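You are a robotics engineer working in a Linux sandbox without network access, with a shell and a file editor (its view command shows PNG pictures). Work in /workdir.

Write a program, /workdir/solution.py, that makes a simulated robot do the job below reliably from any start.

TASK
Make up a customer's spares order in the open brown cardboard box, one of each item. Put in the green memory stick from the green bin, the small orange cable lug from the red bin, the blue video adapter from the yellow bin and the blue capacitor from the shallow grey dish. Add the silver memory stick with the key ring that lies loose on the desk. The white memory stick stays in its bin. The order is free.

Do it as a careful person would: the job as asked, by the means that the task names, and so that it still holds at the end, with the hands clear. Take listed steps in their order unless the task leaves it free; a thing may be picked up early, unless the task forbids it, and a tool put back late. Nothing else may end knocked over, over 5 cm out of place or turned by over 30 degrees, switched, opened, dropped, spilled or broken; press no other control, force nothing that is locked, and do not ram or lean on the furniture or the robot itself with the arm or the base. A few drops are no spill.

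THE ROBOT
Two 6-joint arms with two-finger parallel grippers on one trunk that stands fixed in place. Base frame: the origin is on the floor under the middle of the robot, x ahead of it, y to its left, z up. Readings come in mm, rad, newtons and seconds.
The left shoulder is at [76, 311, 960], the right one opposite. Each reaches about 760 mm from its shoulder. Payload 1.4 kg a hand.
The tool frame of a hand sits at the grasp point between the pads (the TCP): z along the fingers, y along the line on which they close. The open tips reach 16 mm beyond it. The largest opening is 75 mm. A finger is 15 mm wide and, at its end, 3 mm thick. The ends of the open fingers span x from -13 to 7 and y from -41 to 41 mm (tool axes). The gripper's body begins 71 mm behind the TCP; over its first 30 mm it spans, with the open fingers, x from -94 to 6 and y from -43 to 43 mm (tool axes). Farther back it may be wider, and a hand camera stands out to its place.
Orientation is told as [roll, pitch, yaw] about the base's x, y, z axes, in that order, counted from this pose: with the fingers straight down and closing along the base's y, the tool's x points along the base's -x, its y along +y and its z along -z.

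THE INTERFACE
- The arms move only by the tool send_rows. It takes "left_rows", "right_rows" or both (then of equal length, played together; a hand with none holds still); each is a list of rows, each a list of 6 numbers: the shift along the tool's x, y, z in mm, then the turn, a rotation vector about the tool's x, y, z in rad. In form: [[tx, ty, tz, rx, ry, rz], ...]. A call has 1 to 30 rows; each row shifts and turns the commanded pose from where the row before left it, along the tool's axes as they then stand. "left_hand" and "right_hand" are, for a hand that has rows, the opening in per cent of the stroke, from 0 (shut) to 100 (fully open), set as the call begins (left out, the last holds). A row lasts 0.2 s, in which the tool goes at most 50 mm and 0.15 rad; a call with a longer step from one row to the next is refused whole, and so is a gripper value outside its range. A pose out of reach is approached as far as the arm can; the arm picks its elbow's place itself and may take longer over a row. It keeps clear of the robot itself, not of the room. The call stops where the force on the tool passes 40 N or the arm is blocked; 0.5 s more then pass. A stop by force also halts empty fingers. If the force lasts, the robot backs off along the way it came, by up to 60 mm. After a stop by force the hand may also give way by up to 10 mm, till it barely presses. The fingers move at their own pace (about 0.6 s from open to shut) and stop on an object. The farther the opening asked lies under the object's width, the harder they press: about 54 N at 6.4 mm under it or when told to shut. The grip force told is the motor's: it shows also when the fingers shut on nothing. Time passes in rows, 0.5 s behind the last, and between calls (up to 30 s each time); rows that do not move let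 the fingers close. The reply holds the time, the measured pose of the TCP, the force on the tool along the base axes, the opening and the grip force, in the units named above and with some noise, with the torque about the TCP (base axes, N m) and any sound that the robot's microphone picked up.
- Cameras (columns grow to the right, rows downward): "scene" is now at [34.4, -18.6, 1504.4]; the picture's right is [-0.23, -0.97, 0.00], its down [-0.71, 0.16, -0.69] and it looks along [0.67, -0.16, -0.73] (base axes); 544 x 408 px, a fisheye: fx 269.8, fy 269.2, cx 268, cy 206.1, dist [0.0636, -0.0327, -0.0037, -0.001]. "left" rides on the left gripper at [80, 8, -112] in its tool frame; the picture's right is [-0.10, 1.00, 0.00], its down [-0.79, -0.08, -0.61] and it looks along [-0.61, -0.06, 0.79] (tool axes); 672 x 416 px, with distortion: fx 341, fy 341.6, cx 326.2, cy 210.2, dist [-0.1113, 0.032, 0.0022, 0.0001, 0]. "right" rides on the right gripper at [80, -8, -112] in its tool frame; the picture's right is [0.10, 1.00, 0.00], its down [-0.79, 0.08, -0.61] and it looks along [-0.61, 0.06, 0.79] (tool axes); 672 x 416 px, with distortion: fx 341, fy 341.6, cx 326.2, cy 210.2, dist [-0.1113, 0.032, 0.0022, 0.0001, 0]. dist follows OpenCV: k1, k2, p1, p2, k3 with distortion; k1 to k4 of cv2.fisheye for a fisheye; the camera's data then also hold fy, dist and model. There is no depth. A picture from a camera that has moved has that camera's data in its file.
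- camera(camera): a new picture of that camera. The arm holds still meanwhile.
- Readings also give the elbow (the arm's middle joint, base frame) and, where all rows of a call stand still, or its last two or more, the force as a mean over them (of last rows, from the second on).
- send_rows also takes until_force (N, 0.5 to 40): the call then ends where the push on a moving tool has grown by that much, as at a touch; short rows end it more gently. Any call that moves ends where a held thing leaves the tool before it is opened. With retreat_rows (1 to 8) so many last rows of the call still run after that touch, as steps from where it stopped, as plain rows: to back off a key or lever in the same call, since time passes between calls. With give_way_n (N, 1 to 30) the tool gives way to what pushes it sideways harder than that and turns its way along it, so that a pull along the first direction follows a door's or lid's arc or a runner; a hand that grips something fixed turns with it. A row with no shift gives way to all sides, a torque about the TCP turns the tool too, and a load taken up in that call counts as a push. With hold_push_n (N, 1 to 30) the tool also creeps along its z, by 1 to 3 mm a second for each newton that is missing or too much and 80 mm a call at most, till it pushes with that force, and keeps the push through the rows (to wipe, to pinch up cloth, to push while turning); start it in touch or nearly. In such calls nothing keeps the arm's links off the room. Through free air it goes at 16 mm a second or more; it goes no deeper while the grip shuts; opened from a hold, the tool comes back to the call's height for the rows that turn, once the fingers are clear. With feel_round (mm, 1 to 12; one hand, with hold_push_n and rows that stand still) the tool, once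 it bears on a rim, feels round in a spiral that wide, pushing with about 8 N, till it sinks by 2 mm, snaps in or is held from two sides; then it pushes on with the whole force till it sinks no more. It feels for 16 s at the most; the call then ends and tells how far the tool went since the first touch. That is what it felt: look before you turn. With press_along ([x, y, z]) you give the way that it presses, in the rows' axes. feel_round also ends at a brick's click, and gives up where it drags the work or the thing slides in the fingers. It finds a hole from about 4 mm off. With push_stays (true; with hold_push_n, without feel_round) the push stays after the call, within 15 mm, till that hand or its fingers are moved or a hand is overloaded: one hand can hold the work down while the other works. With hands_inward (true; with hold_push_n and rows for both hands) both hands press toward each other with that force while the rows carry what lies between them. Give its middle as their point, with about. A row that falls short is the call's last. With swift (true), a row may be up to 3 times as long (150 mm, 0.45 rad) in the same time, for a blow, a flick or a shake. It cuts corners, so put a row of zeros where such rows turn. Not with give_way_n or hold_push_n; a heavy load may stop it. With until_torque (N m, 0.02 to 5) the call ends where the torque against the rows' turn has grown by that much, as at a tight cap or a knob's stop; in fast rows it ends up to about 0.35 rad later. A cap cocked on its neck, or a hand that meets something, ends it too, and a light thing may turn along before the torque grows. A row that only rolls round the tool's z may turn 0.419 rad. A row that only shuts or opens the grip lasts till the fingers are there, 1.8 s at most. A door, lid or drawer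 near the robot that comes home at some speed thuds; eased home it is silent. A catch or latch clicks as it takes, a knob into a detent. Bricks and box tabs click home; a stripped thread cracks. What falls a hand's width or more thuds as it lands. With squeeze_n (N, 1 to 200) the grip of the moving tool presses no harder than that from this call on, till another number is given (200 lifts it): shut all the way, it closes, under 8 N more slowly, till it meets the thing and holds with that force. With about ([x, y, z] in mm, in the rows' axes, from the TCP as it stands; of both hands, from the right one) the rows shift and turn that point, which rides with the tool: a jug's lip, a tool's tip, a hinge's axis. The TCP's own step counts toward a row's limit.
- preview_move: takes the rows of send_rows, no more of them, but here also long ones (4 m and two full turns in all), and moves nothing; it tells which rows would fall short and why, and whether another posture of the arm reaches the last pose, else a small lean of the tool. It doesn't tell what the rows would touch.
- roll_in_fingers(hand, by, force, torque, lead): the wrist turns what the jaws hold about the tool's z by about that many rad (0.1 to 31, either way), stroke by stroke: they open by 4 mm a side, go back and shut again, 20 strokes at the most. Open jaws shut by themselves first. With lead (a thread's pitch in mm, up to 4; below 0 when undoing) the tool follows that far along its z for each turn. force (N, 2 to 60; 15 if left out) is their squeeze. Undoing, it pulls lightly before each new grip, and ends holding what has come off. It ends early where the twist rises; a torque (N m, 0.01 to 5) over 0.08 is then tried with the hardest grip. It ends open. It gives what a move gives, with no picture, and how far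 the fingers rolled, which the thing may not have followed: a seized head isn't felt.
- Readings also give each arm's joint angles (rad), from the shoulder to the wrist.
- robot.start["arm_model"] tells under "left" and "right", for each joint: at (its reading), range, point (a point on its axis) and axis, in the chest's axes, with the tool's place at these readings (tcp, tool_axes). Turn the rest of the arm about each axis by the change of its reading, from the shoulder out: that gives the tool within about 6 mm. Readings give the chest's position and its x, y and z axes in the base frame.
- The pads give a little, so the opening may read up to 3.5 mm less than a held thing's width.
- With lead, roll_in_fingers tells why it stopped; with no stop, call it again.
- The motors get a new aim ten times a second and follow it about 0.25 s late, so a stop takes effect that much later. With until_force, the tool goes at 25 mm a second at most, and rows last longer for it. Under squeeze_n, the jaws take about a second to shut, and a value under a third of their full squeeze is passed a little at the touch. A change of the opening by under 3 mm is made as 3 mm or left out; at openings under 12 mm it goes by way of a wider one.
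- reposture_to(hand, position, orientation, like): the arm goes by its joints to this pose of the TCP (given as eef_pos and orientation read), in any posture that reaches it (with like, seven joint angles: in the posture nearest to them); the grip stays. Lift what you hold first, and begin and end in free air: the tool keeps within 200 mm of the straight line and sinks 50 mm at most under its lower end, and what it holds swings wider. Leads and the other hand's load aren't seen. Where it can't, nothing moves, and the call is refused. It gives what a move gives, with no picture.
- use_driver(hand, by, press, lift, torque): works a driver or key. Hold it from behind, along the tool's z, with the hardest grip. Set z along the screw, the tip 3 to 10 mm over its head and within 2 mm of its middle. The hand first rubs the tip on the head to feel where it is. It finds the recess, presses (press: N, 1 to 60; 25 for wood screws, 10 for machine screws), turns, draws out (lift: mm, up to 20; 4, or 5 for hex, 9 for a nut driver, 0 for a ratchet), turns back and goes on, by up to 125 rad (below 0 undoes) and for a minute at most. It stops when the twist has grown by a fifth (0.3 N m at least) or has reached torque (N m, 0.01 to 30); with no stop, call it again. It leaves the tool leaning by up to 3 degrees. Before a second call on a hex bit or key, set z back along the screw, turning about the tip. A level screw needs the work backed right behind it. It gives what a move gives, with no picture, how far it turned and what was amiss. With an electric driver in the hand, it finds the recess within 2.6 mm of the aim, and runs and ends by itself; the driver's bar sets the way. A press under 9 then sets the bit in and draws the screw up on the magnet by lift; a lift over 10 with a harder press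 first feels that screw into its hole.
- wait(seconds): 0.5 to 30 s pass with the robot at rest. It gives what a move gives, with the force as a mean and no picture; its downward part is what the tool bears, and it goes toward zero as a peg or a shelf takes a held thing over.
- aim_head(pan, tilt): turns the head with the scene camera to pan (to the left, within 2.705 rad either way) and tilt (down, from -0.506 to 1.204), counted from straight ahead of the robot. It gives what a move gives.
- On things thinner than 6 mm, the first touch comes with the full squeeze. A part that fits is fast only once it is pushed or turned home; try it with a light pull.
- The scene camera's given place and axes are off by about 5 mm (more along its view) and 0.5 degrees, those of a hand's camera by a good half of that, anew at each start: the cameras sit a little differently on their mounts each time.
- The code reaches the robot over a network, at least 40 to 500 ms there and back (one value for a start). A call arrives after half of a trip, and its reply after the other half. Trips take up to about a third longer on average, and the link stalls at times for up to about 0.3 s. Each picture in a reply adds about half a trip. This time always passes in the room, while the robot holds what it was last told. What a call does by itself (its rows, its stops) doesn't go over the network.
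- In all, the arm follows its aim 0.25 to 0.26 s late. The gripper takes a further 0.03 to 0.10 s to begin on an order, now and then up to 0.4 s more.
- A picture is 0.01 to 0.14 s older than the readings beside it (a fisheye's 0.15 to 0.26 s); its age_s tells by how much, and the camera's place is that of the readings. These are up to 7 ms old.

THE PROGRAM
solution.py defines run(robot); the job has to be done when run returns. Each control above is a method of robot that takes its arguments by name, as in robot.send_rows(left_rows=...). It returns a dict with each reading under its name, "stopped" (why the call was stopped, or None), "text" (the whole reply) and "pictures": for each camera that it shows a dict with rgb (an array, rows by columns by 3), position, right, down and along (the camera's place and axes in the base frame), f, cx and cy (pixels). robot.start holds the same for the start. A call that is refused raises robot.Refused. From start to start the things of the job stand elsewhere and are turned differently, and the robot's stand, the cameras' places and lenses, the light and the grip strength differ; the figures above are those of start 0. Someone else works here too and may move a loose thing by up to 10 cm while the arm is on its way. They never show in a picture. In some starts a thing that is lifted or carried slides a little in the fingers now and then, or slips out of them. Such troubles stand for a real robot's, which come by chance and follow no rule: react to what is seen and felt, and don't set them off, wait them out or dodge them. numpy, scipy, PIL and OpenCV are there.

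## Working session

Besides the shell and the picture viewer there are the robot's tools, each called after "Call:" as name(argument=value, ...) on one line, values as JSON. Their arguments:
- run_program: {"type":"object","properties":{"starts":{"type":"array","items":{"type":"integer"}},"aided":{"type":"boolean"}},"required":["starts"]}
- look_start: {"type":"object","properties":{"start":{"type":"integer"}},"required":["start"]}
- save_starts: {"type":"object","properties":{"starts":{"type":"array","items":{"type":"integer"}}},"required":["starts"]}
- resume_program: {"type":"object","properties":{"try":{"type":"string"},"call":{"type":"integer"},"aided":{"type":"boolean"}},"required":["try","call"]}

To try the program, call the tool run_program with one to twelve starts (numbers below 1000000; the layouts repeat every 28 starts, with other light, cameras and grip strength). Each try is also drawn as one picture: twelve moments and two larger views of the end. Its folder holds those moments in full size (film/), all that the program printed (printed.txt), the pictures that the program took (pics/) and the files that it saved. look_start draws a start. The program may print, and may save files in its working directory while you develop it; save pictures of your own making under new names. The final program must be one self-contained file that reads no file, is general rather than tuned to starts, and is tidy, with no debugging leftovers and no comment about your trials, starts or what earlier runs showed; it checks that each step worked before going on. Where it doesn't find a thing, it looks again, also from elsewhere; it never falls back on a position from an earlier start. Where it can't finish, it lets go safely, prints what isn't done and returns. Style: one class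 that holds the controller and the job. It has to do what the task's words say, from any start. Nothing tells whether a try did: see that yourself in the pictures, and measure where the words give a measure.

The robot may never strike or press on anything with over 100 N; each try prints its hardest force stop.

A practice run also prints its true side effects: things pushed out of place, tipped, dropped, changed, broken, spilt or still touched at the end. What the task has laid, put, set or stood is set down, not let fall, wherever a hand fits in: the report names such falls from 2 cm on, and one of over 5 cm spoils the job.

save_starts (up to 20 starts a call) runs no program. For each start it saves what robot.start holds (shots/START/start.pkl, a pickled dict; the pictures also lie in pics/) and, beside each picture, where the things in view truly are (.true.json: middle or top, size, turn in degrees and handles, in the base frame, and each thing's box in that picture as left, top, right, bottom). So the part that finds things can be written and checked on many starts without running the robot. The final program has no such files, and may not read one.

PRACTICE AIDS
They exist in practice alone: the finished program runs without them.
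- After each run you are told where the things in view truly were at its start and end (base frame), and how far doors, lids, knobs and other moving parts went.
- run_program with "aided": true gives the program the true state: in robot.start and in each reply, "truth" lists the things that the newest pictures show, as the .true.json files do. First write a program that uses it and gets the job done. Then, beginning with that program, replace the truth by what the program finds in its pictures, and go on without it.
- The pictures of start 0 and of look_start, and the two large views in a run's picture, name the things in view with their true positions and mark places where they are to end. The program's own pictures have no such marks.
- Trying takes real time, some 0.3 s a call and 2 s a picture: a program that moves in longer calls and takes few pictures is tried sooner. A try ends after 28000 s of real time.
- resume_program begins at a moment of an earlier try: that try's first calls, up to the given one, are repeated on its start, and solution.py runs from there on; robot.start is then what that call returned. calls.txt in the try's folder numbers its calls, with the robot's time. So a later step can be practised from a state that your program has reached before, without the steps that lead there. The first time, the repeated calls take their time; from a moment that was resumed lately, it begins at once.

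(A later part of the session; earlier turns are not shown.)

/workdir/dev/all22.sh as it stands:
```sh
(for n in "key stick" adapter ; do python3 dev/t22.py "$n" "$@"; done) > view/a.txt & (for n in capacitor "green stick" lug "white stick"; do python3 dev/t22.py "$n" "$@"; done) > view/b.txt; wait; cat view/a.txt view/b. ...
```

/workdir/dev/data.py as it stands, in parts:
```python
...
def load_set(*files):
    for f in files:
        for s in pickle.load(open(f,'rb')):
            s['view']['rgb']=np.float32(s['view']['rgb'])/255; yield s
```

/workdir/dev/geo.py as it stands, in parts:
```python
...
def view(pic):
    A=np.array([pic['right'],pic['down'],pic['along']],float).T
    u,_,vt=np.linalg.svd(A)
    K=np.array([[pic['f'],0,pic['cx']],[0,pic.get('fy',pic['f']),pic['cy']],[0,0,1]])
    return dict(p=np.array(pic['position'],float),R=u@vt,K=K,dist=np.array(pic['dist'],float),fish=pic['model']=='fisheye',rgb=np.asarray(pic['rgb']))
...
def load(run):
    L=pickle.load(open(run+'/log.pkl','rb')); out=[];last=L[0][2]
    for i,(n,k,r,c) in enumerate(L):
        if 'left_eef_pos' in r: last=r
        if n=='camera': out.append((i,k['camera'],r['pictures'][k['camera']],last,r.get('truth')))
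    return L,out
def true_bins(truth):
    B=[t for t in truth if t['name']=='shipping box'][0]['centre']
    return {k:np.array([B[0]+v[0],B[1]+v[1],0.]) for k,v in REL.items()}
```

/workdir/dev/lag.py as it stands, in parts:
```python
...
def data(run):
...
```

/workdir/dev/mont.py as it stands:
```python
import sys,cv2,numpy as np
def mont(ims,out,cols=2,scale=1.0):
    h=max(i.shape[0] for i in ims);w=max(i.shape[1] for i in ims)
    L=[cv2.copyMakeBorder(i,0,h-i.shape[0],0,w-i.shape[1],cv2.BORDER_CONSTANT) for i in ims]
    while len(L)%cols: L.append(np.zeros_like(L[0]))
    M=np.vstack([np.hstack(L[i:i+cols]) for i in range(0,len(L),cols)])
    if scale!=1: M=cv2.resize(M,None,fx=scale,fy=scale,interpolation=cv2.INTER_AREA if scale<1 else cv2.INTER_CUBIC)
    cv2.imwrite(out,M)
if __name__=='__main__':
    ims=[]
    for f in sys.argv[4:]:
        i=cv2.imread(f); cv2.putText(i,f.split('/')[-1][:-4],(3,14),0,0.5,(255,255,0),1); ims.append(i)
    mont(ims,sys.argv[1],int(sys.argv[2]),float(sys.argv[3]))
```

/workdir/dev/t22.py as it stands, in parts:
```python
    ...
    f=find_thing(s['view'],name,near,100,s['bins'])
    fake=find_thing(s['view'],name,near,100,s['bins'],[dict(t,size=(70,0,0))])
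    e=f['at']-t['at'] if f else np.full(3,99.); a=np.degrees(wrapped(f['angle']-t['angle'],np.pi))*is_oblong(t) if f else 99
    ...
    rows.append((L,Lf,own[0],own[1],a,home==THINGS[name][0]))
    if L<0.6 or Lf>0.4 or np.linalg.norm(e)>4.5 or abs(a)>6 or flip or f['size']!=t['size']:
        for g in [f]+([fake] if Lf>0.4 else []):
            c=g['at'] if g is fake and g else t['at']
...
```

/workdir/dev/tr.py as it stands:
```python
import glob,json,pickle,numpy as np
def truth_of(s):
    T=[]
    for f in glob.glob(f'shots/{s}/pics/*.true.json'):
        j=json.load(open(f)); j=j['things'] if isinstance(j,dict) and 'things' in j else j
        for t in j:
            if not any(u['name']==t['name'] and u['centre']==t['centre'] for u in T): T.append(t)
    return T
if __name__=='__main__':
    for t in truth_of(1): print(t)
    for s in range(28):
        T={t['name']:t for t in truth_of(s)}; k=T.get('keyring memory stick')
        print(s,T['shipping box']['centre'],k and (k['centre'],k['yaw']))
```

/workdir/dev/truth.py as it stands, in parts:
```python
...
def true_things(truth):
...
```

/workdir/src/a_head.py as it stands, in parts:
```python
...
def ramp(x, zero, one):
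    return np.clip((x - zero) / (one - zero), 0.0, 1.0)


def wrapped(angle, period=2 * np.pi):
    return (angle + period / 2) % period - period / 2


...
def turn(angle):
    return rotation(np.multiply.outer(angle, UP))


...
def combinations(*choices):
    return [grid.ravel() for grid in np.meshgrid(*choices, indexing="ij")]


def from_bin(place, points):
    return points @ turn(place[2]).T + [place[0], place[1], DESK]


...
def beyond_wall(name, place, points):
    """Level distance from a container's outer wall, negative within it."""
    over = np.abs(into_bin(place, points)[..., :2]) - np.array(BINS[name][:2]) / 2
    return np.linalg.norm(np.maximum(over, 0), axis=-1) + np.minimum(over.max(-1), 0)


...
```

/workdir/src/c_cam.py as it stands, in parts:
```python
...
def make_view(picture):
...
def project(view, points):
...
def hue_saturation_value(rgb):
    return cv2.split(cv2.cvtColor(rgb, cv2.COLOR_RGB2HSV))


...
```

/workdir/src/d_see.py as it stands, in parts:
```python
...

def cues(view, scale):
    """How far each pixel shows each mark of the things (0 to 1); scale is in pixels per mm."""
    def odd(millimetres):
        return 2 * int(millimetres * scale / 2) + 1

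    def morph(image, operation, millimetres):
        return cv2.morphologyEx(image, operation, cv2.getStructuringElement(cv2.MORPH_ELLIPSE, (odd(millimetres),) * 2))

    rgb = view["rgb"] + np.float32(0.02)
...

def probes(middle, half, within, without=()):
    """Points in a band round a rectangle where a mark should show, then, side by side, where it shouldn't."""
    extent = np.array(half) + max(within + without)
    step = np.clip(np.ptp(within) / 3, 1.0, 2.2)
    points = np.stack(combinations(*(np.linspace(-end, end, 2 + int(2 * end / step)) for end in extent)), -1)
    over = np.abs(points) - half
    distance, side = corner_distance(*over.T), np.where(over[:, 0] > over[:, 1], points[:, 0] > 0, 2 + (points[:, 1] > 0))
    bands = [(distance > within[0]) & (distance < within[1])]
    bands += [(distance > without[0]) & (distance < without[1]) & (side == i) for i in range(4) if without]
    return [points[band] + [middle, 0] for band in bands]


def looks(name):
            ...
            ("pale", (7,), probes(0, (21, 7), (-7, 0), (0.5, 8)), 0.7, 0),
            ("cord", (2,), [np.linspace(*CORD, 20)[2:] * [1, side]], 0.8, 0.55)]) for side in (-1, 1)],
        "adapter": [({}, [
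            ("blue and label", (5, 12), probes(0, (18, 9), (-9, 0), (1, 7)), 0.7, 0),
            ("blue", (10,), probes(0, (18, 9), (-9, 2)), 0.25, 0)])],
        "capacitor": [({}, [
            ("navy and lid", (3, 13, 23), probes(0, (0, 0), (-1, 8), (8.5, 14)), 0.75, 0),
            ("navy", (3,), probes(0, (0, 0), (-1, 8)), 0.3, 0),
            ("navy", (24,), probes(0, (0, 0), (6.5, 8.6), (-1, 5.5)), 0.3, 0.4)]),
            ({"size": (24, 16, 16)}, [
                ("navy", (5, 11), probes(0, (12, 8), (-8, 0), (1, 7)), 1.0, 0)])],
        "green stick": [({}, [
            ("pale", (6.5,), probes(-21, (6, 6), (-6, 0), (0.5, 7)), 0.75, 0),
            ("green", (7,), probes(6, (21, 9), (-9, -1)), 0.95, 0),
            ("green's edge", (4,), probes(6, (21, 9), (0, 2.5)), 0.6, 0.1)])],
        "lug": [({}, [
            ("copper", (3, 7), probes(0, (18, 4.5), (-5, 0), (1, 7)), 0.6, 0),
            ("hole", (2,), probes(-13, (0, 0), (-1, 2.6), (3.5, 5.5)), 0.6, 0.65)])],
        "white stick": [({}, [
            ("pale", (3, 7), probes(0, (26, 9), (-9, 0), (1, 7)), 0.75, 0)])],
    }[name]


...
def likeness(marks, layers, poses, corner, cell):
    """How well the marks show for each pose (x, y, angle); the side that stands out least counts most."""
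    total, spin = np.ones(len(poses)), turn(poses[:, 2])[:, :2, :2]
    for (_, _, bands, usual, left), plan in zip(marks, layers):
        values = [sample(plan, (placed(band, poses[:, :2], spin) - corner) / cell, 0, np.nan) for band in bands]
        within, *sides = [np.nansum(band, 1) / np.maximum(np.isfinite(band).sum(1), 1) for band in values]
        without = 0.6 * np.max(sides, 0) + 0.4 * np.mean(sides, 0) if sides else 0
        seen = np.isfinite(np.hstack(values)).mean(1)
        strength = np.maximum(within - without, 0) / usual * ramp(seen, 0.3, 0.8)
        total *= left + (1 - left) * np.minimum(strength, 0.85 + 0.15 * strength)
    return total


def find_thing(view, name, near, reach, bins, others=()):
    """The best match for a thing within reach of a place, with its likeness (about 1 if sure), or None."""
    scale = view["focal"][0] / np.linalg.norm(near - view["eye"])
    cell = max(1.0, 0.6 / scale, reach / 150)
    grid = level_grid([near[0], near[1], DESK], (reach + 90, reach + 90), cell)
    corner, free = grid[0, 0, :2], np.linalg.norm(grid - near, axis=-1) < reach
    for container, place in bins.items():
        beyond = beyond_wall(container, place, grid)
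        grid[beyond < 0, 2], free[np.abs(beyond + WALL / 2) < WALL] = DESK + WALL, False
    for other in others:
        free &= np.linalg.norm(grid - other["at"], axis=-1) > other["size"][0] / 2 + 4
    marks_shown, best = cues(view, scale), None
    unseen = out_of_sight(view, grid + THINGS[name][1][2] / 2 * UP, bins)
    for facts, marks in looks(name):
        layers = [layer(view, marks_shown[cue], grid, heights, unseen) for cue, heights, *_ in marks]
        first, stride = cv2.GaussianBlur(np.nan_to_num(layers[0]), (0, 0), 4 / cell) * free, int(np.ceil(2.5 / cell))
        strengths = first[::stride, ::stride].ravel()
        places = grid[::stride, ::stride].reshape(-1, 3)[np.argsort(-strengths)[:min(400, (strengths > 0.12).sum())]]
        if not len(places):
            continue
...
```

View /workdir/view/c.png

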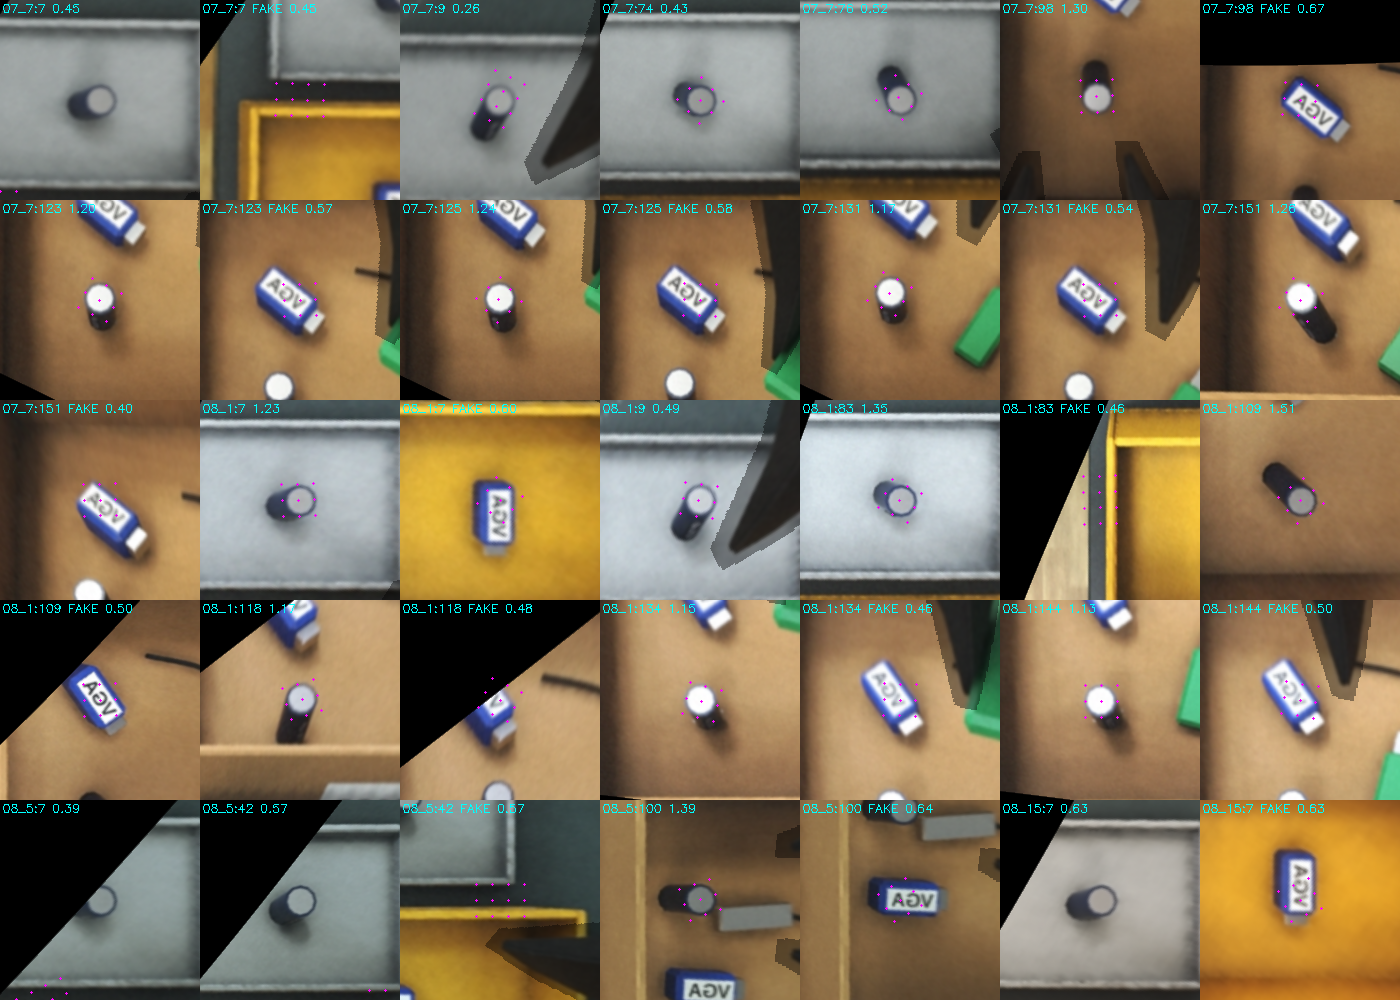

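View /workdir/view/l.png

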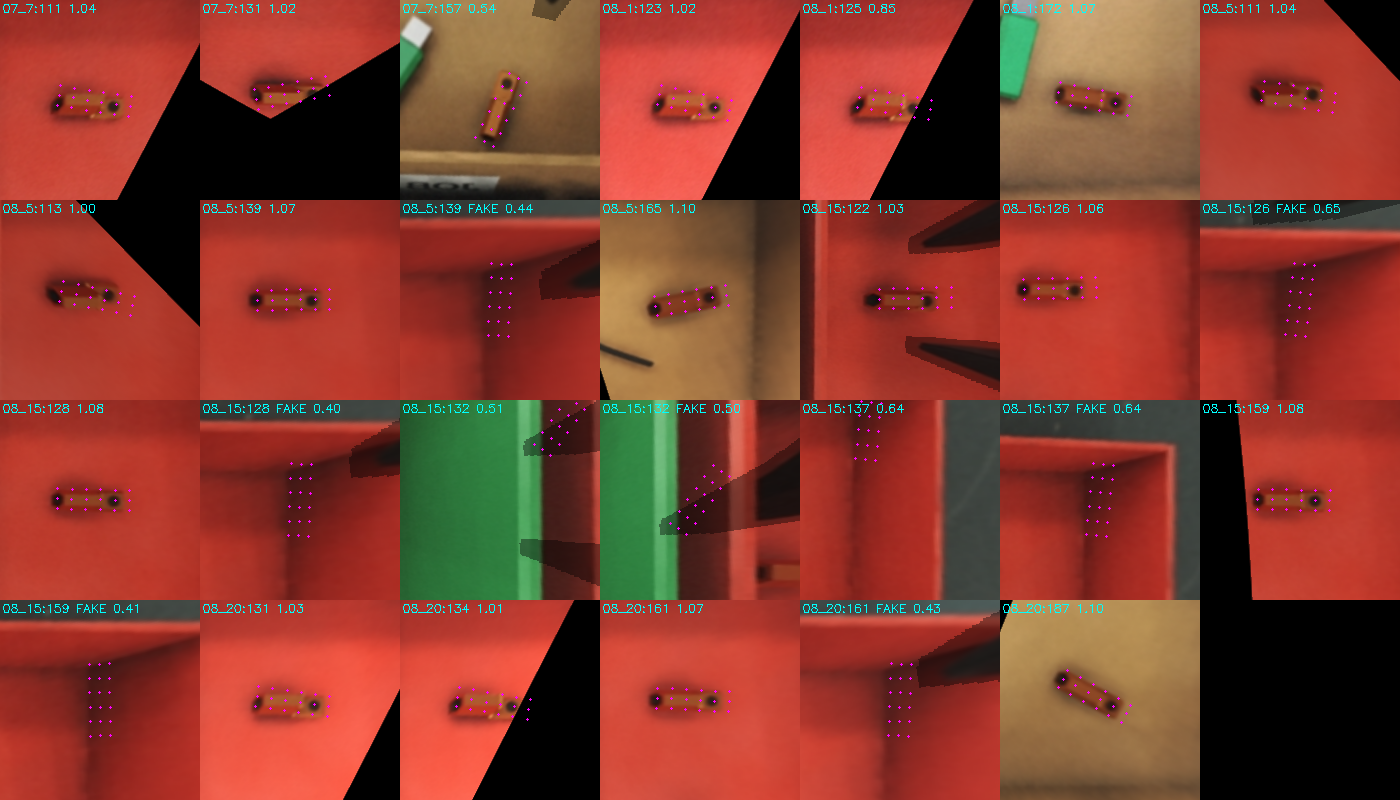

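```bash
cd /workdir && python3 - <<'EOF'
s=open('src/d_see.py').read()
a=s.index('def cues('); b=s.index('def probes(')
s=s[:a]+'''def surroundings(view, bins, window):
    """Each pixel's background: the median colour round it on the same container, or on the desk."""
    image, regions = np.uint8(255 * view["rgb"]), np.zeros_like(view["hidden"])
    lattice = np.stack(combinations(*[np.linspace(-0.5, 0.5, 21)] * 2, (0, 1)), -1)
    farthest_first = sorted(bins, key=lambda name: -beyond_wall(name, bins[name], view["eye"]))
    for label, name in enumerate(farthest_first, 1):
        points = from_bin(bins[name], lattice * BINS[name])
        points = points[(points - view["eye"]) @ view["axes"][:, 2] > 20]
        if len(points):
            cv2.fillConvexPoly(regions, cv2.convexHull(np.int32(project(view, points))), label)
    around = image.copy()
    for label in np.unique(regions[view["hidden"] == 0]):
        own = (regions == label) & (view["hidden"] == 0)
        around[own] = cv2.medianBlur(np.where(own[..., None], image, np.uint8(np.median(image[own], 0))), window)[own]
    return np.float32(around / 255)


def cues(view, bins, scale):
    """How far each pixel shows each mark of the things (0 to 1); scale is in pixels per mm."""
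    def odd(millimetres):
        return min(2 * int(millimetres * scale / 2) + 1, 151)

    def morph(image, operation, millimetres):
        return cv2.morphologyEx(image, operation, cv2.getStructuringElement(cv2.MORPH_ELLIPSE, (odd(millimetres),) * 2))

    rgb, around = view["rgb"] + np.float32(0.02), surroundings(view, bins, odd(56)) + np.float32(0.02)
    (hue, saturation, value), (hue0, saturation0, value0) = hue_saturation_value(rgb), hue_saturation_value(around)
    (red, green, blue), total = cv2.split(rgb), rgb.sum(2)
    light = np.log(total / around.sum(2))
    greyer = ramp(saturation0 - saturation, 0.04, 0.14) * ramp(light, -0.7, -0.45) * ramp(saturation0, 0.25, 0.35)
    pale = np.maximum(greyer, ramp(light, 0.15, 0.4)) * ramp(saturation, 0.5, 0.38)
    cool = ramp(blue / np.maximum(red, green), 0.65, 0.8)
    navy = ramp(light, -0.25, -0.6) * cool
    line = ramp(morph(np.log(total), cv2.MORPH_BLACKHAT, 7), 0.08, 0.25)
    copper = ramp(red / green, 1.25, 1.45) * ramp(np.abs(wrapped(hue - hue0, 360)), 3, 8)
    is_blue, is_green = ramp(blue / np.maximum(red, green), 1.15, 1.45), ramp(green / np.maximum(red, blue), 1.08, 1.22)
    return {
        "pale": pale,
        "cord": morph(line, cv2.MORPH_DILATE, 6),
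        "hole": ramp(np.log(value / value0), -0.5, -0.9),
        "blue": is_blue,
        "blue and label": morph(np.maximum(is_blue, pale), cv2.MORPH_CLOSE, 6),
        "navy": navy,
        "lid's edge": np.maximum(navy, line),
        "navy and lid": morph(np.max([navy, line * cool, pale], 0), cv2.MORPH_CLOSE, 15),
        "green": is_green,
        "green's edge": np.maximum(1 - is_green, ramp(light, -0.03, -0.14)),
        "copper": copper,
        "copper and sides": np.maximum(copper, ramp(light, -0.2, -0.45)),
    }


'''+s[b:]
s=s.replace('''("navy", (24,), probes(0, (0, 0), (6.5, 8.6), (-1, 5.5)), 0.3, 0.4)''','''("lid's edge", (24,), probes(0, (0, 0), (6.5, 8.6), (-1, 5.5)), 0.45, 0.3)''')
s=s.replace('''("copper", (3, 7), probes(0, (18, 4.5), (-5, 0), (1, 7)), 0.6, 0),''','''("copper and sides", (3, 7), probes(0, (18, 4.5), (-5, 0), (1, 7)), 0.6, 0),
            ("copper", (6,), probes(0, (18, 4.5), (-5, -1)), 0.45, 0),''')
s=s.replace("cues(view, scale), None","cues(view, bins, scale), None")
open('src/d_see.py','w').write(s)
s=open('dev/t22.py').read()
s=s.replace("fake=find_thing(s['view'],name,near,100,s['bins'],[dict(t,size=(70,0,0))])","fake=find_thing(s['view'],name,near,100,s['bins'],[dict(t,size=(t['size'][0]+30,0,0))])")
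s=s.replace("if L<0.6 or Lf>0.4 or np.linalg.norm(e)>4.5 or abs(a)>6 or flip or f['size']!=t['size']:\n        for g in [f]+([fake] if Lf>0.4 else []):","bad=L<0.7 or np.linalg.norm(e)>6 or abs(a)>8 or flip or f['size']!=t['size']\n    if 1:\n        for g in [f]*int(bad)+([fake] if Lf>0.5 else []):")
open('dev/t22.py','w').write(s)
EOF
sh dev/all22.sh
```

```text
key stick 78 0.65s each
home 33 L pct [0.52, 0.67, 1.06, 1.07] fake [0.0, 0.08, 0.18] bias [-0.   0.6  0.4] p90 [3.3 3.8 4.8]
else 45 L pct [0.28, 0.52, 0.99, 1.05] fake [0.25, 0.54, 0.62] bias [-0.6  0.5  0.2] p90 [7.7 1.8 4.6]
adapter 77 0.60s each
home 55 L pct [0.0, 1.0, 1.1, 1.15] fake [0.0, 0.0, 0.07] bias [ 1.  -0.2  0.2] p90 [3.1 2.7 4. ]
else 22 L pct [1.11, 1.12, 1.14, 1.18] fake [0.0, 0.22, 0.34] bias [ 2.1 -0.   0. ] p90 [3.5 1.1 3.6]
capacitor 48 0.86s each
home 30 L pct [0.31, 0.65, 1.37, 1.51] fake [0.49, 0.58, 0.62] bias [ 0.1 -0.4  0. ] p90 [1.9 2.3 0. ]
else 18 L pct [0.22, 0.89, 1.03, 1.33] fake [0.24, 0.35, 0.46] bias [-0.2  0.   0. ] p90 [2.1 1.6 0. ]
green stick 45 0.79s each
home 35 L pct [0.0, 0.7, 1.11, 1.13] fake [0.46, 0.7, 0.94] bias [-0.3 -0.6 -0.8] p90 [7.3 1.2 3. ]
else 10 L pct [1.12, 1.12, 1.14, 1.14] fake [0.0, 0.17, 0.24] bias [-0.4  0.7  0.7] p90 [1.3 3.  3.6]
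lug 47 0.57s each
home 43 L pct [0.38, 1.04, 1.19, 1.24] fake [0.0, 0.2, 0.71] bias [ 2.5  0.1 -1.1] p90 [4.2 1.4 6.4]
else 4 L pct [0.6, 0.8, 1.28, 1.31] fake [0.04, 0.2, 0.27] bias [ 0.9  1.5 43.3] p90 [ 4.7  4.  79.6]
white stick 18 0.58s each
home 18 L pct [0.77, 1.01, 1.03, 1.04] fake [0.33, 0.62, 0.77] bias [0.6 0.2 0.2] p90 [6.7 1.1 5.6]
```

```bash
cd /workdir && python3 -c "
import cv2,numpy as np
ims=[cv2.imread(f'view/{k}.png') for k in 'cg']
cv2.imwrite('view/m.png',np.vstack(ims))"
```

```text
(no output)
```

View /workdir/view/m.png

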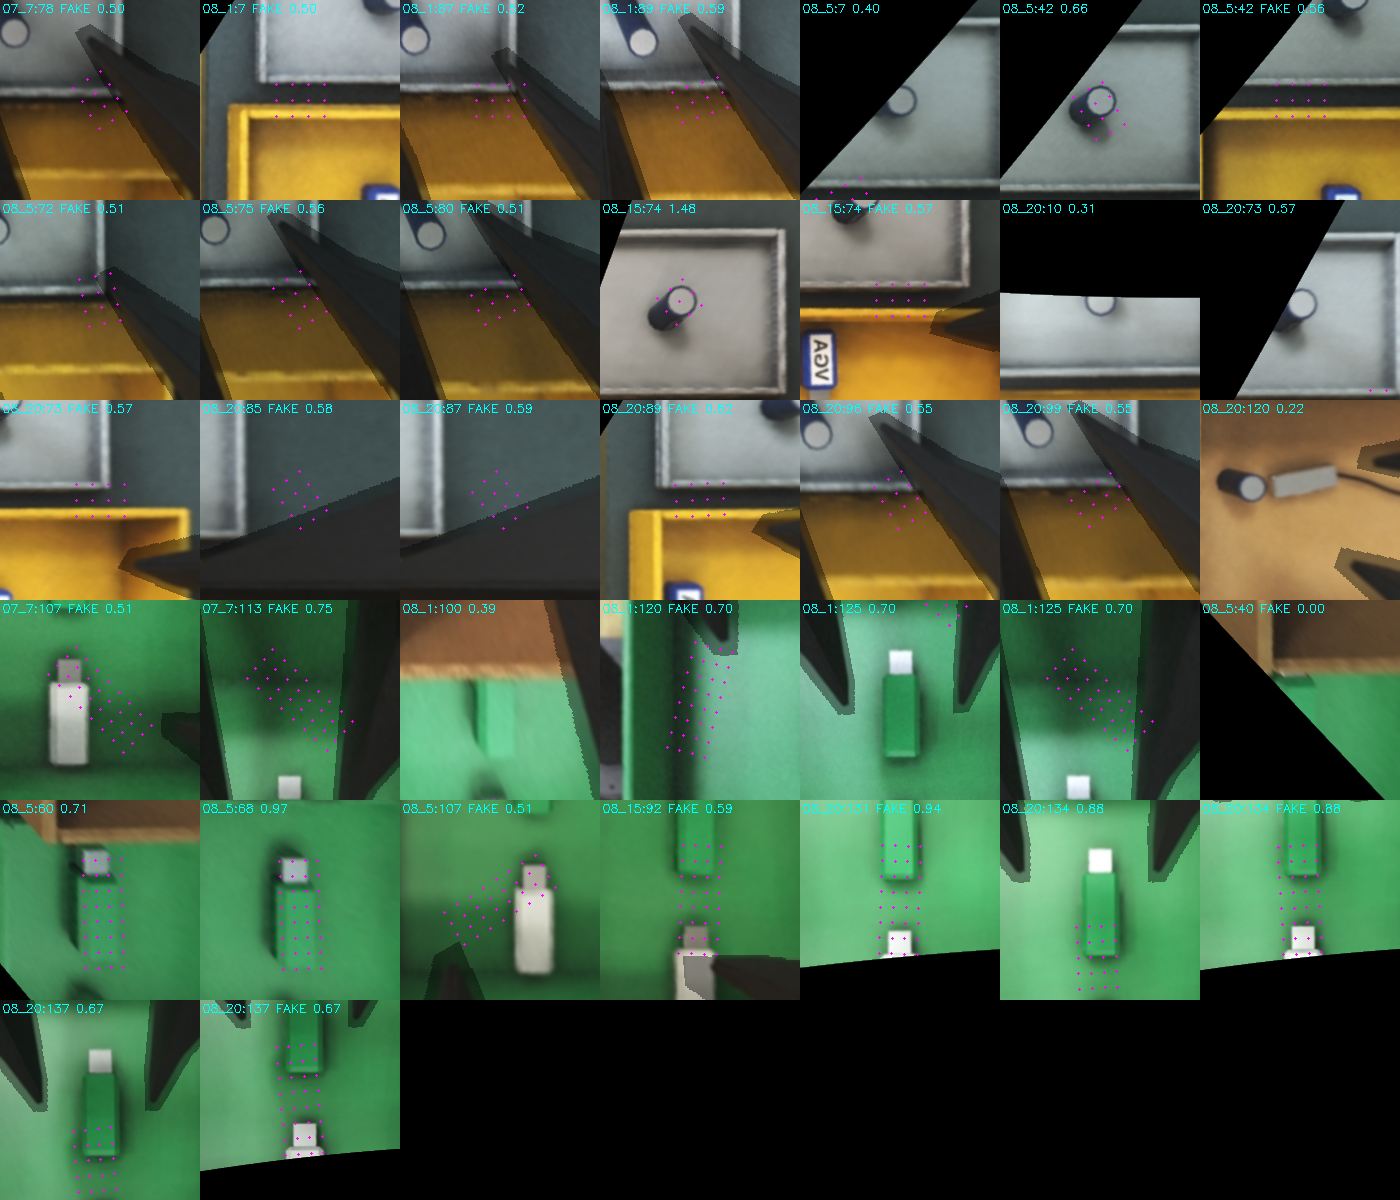

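```bash
cd /workdir && python3 - <<'EOF'
s=open('src/d_see.py').read()
s=s.replace('''    pale = np.maximum(greyer, ramp(light, 0.15, 0.4)) * ramp(saturation, 0.5, 0.38)
''','''    is_blue, is_green = ramp(blue / np.maximum(red, green), 1.15, 1.45), ramp(green / np.maximum(red, blue), 1.06, 1.14)
    pale = np.maximum(greyer, ramp(light, 0.15, 0.4)) * ramp(saturation, 0.5, 0.38) * (1 - is_green)
''')
s=s.replace('''    is_blue, is_green = ramp(blue / np.maximum(red, green), 1.15, 1.45), ramp(green / np.maximum(red, blue), 1.08, 1.22)
''','')
s=s.replace('''        within, *sides = [np.nansum(band, 1) / np.maximum(np.isfinite(band).sum(1), 1) for band in values]
''','''        within = np.nansum(values[0], 1) / np.maximum(np.isfinite(values[0]).sum(1), 1)
        sides = [np.nan_to_num(band, nan=0.35).mean(1) for band in values[1:]]
''')
s=s.replace('''("navy", (5, 11), probes(0, (12, 8), (-8, 0), (1, 7)), 1.0, 0)])]''','''("navy", (5, 11), probes(0, (12, 8), (-8, 0), (1, 7)), 0.9, 0),
                ("blue", (12,), probes(0, (12, 8), (-8, 0)), 0.4, 0.6)])]''')
s=s.replace('''        free &= np.linalg.norm(grid - other["at"], axis=-1) > other["size"][0] / 2 + 4
''','''        own = (grid - other["at"]) @ turn(other["angle"])
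        free &= (np.abs(own[..., :2]) > np.array(other["size"][:2]) / 2 + 3).any(-1)
''')
open('src/d_see.py','w').write(s)
s=open('dev/t22.py').read()
s=s.replace("size=(t['size'][0]+30,0,0)","size=(t['size'][0]+24,t['size'][1]+24,0)")
open('dev/t22.py','w').write(s)
EOF
sh dev/all22.sh
cat > dev/t23.py <<'EOF'
exec(open('dev/data.py').read())
import tr,geo
np.set_printoptions(precision=0,suppress=True,linewidth=200)
V=[(s['run'],s['view'],s['bins'],s['things'].get('key stick')) for s in load_set('view/set1.pkl') if s['hand']=='scene']
for n in range(28):
    st=pickle.load(open(f'shots/{n}/start.pkl','rb')); T=tr.truth_of(n); V.append((n,make_view(st['pictures']['scene']),geo.true_bins(T),true_things(T).get('key stick')))
for n,v,b,t in V:
    f=find_thing(v,'key stick',np.array([600,-100,DESK]),330,b)
    print(n,t and t['at'][:2],f and ((f['at']-t['at'])[:2] if t else f['at'],round(f['likeness'],2)))
EOF
python3 dev/t23.py
```

```text
key stick 78 0.71s each
home 33 L pct [0.22, 0.67, 1.06, 1.07] fake [0.0, 0.05, 0.16] bias [0.5 0.7 0.2] p90 [2.7 3.9 3.6]
else 45 L pct [0.09, 0.48, 0.87, 1.05] fake [0.25, 0.52, 0.73] bias [-0.5  0.5  0.1] p90 [6.8 1.7 4.7]
adapter 77 0.65s each
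home 55 L pct [0.0, 0.87, 1.1, 1.15] fake [0.0, 0.0, 0.07] bias [ 0.9 -0.3  0.1] p90 [4.1 2.5 5.3]
else 22 L pct [1.08, 1.1, 1.14, 1.17] fake [0.01, 0.22, 0.33] bias [ 2.1 -0.   0.6] p90 [3.7 1.1 3.6]
capacitor 48 0.98s each
home 30 L pct [0.22, 0.48, 1.37, 1.51] fake [0.3, 0.39, 0.42] bias [ 0.1 -0.4  0. ] p90 [1.3 1.1 0. ]
else 18 L pct [0.15, 0.89, 1.03, 1.33] fake [0.21, 0.25, 0.28] bias [-0.2  0.   0. ] p90 [2.1 1.6 0. ]
green stick 45 0.70s each
home 35 L pct [0.0, 0.6, 1.01, 1.1] fake [0.47, 0.66, 0.87] bias [-0.  -0.5 -0.7] p90 [1.4 1.1 2.4]
else 10 L pct [1.12, 1.13, 1.13, 1.13] fake [0.0, 0.13, 0.18] bias [-0.9  1.1  1.9] p90 [1.8 3.1 3.6]
lug 47 0.60s each
home 43 L pct [0.57, 0.95, 1.18, 1.24] fake [0.0, 0.23, 0.68] bias [ 2.4  0.1 -1. ] p90 [3.9 1.8 8. ]
else 4 L pct [0.51, 0.73, 1.28, 1.31] fake [0.25, 0.3, 0.31] bias [ 0.9  1.1 47.6] p90 [ 5.1  4.  79.6]
white stick 18 0.48s each
home 18 L pct [0.41, 0.75, 0.97, 1.01] fake [0.15, 0.21, 0.33] bias [-0.4  0.5  0.2] p90 [7.2 1.4 1.7]
007_start7 [ 640. -119.] (array([-3.,  2.]), np.float64(0.55))
008_start1 [ 686. -116.] (array([-0., -4.]), np.float64(0.5))
008_start5 [671. -23.] (array([-235.,   -8.]), np.float64(0.59))
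008_start15 [ 696. -124.] (array([-4.,  2.]), np.float64(0.57))
008_start20 [ 722. -139.] (array([-235.,   48.]), np.float64(0.62))
0 [ 656. -240.] (array([-1., 28.]), np.float64(0.47))
1 [ 683. -118.] (array([5., 1.]), np.float64(0.55))
2 [693. -74.] (array([ -65., -100.]), np.float64(0.43))
3 [ 606. -163.] (array([-302.,  -54.]), np.float64(0.41))
4 [ 663. -181.] (array([-247.,   87.]), np.float64(0.45))
5 [666. -26.] (array([2., 3.]), np.float64(0.56))
6 [656. -83.] (array([-263.,   -6.]), np.float64(0.45))
7 [ 634. -128.] (array([5., 9.]), np.float64(0.56))
8 [616. -65.] (array([-5.,  9.]), np.float64(0.53))
9 [ 682. -123.] (array([ -65., -120.]), np.float64(0.43))
10 [699. -36.] (array([ -89., -168.]), np.float64(0.4))
11 [ 604. -115.] (array([12.,  4.]), np.float64(0.5))
12 [ 704. -202.] (array([-14.,  -2.]), np.float64(0.55))
13 [ 691. -146.] (array([-76., -25.]), np.float64(0.41))
14 [ 578. -244.] (array([-196.,  155.]), np.float64(0.43))
15 [ 692. -127.] (array([ 87., -62.]), np.float64(0.49))
16 [ 545. -185.] (array([  87., -119.]), np.float64(0.42))
17 [ 568. -112.] (array([-13.,  15.]), np.float64(0.56))
18 [ 662. -115.] (array([-229.,   76.]), np.float64(0.64))
19 [651. -86.] (array([-232.,   39.]), np.float64(0.51))
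20 [ 715. -131.] (array([ 4., -2.]), np.float64(0.55))
21 [707. -63.] (array([13., -2.]), np.float64(0.54))
22 [ 699. -214.] (array([-210.,   55.]), np.float64(0.45))
23 [658. -36.] (array([11.,  9.]), np.float64(0.55))
24 [ 669. -100.] (array([-291.,   16.]), np.float64(0.5))
25 [595. -68.] (array([ 40., -87.]), np.float64(0.49))
26 [674. -53.] (array([-1.,  2.]), np.float64(0.56))
27 [625. -62.] (array([ -52., -185.]), np.float64(0.38))
```

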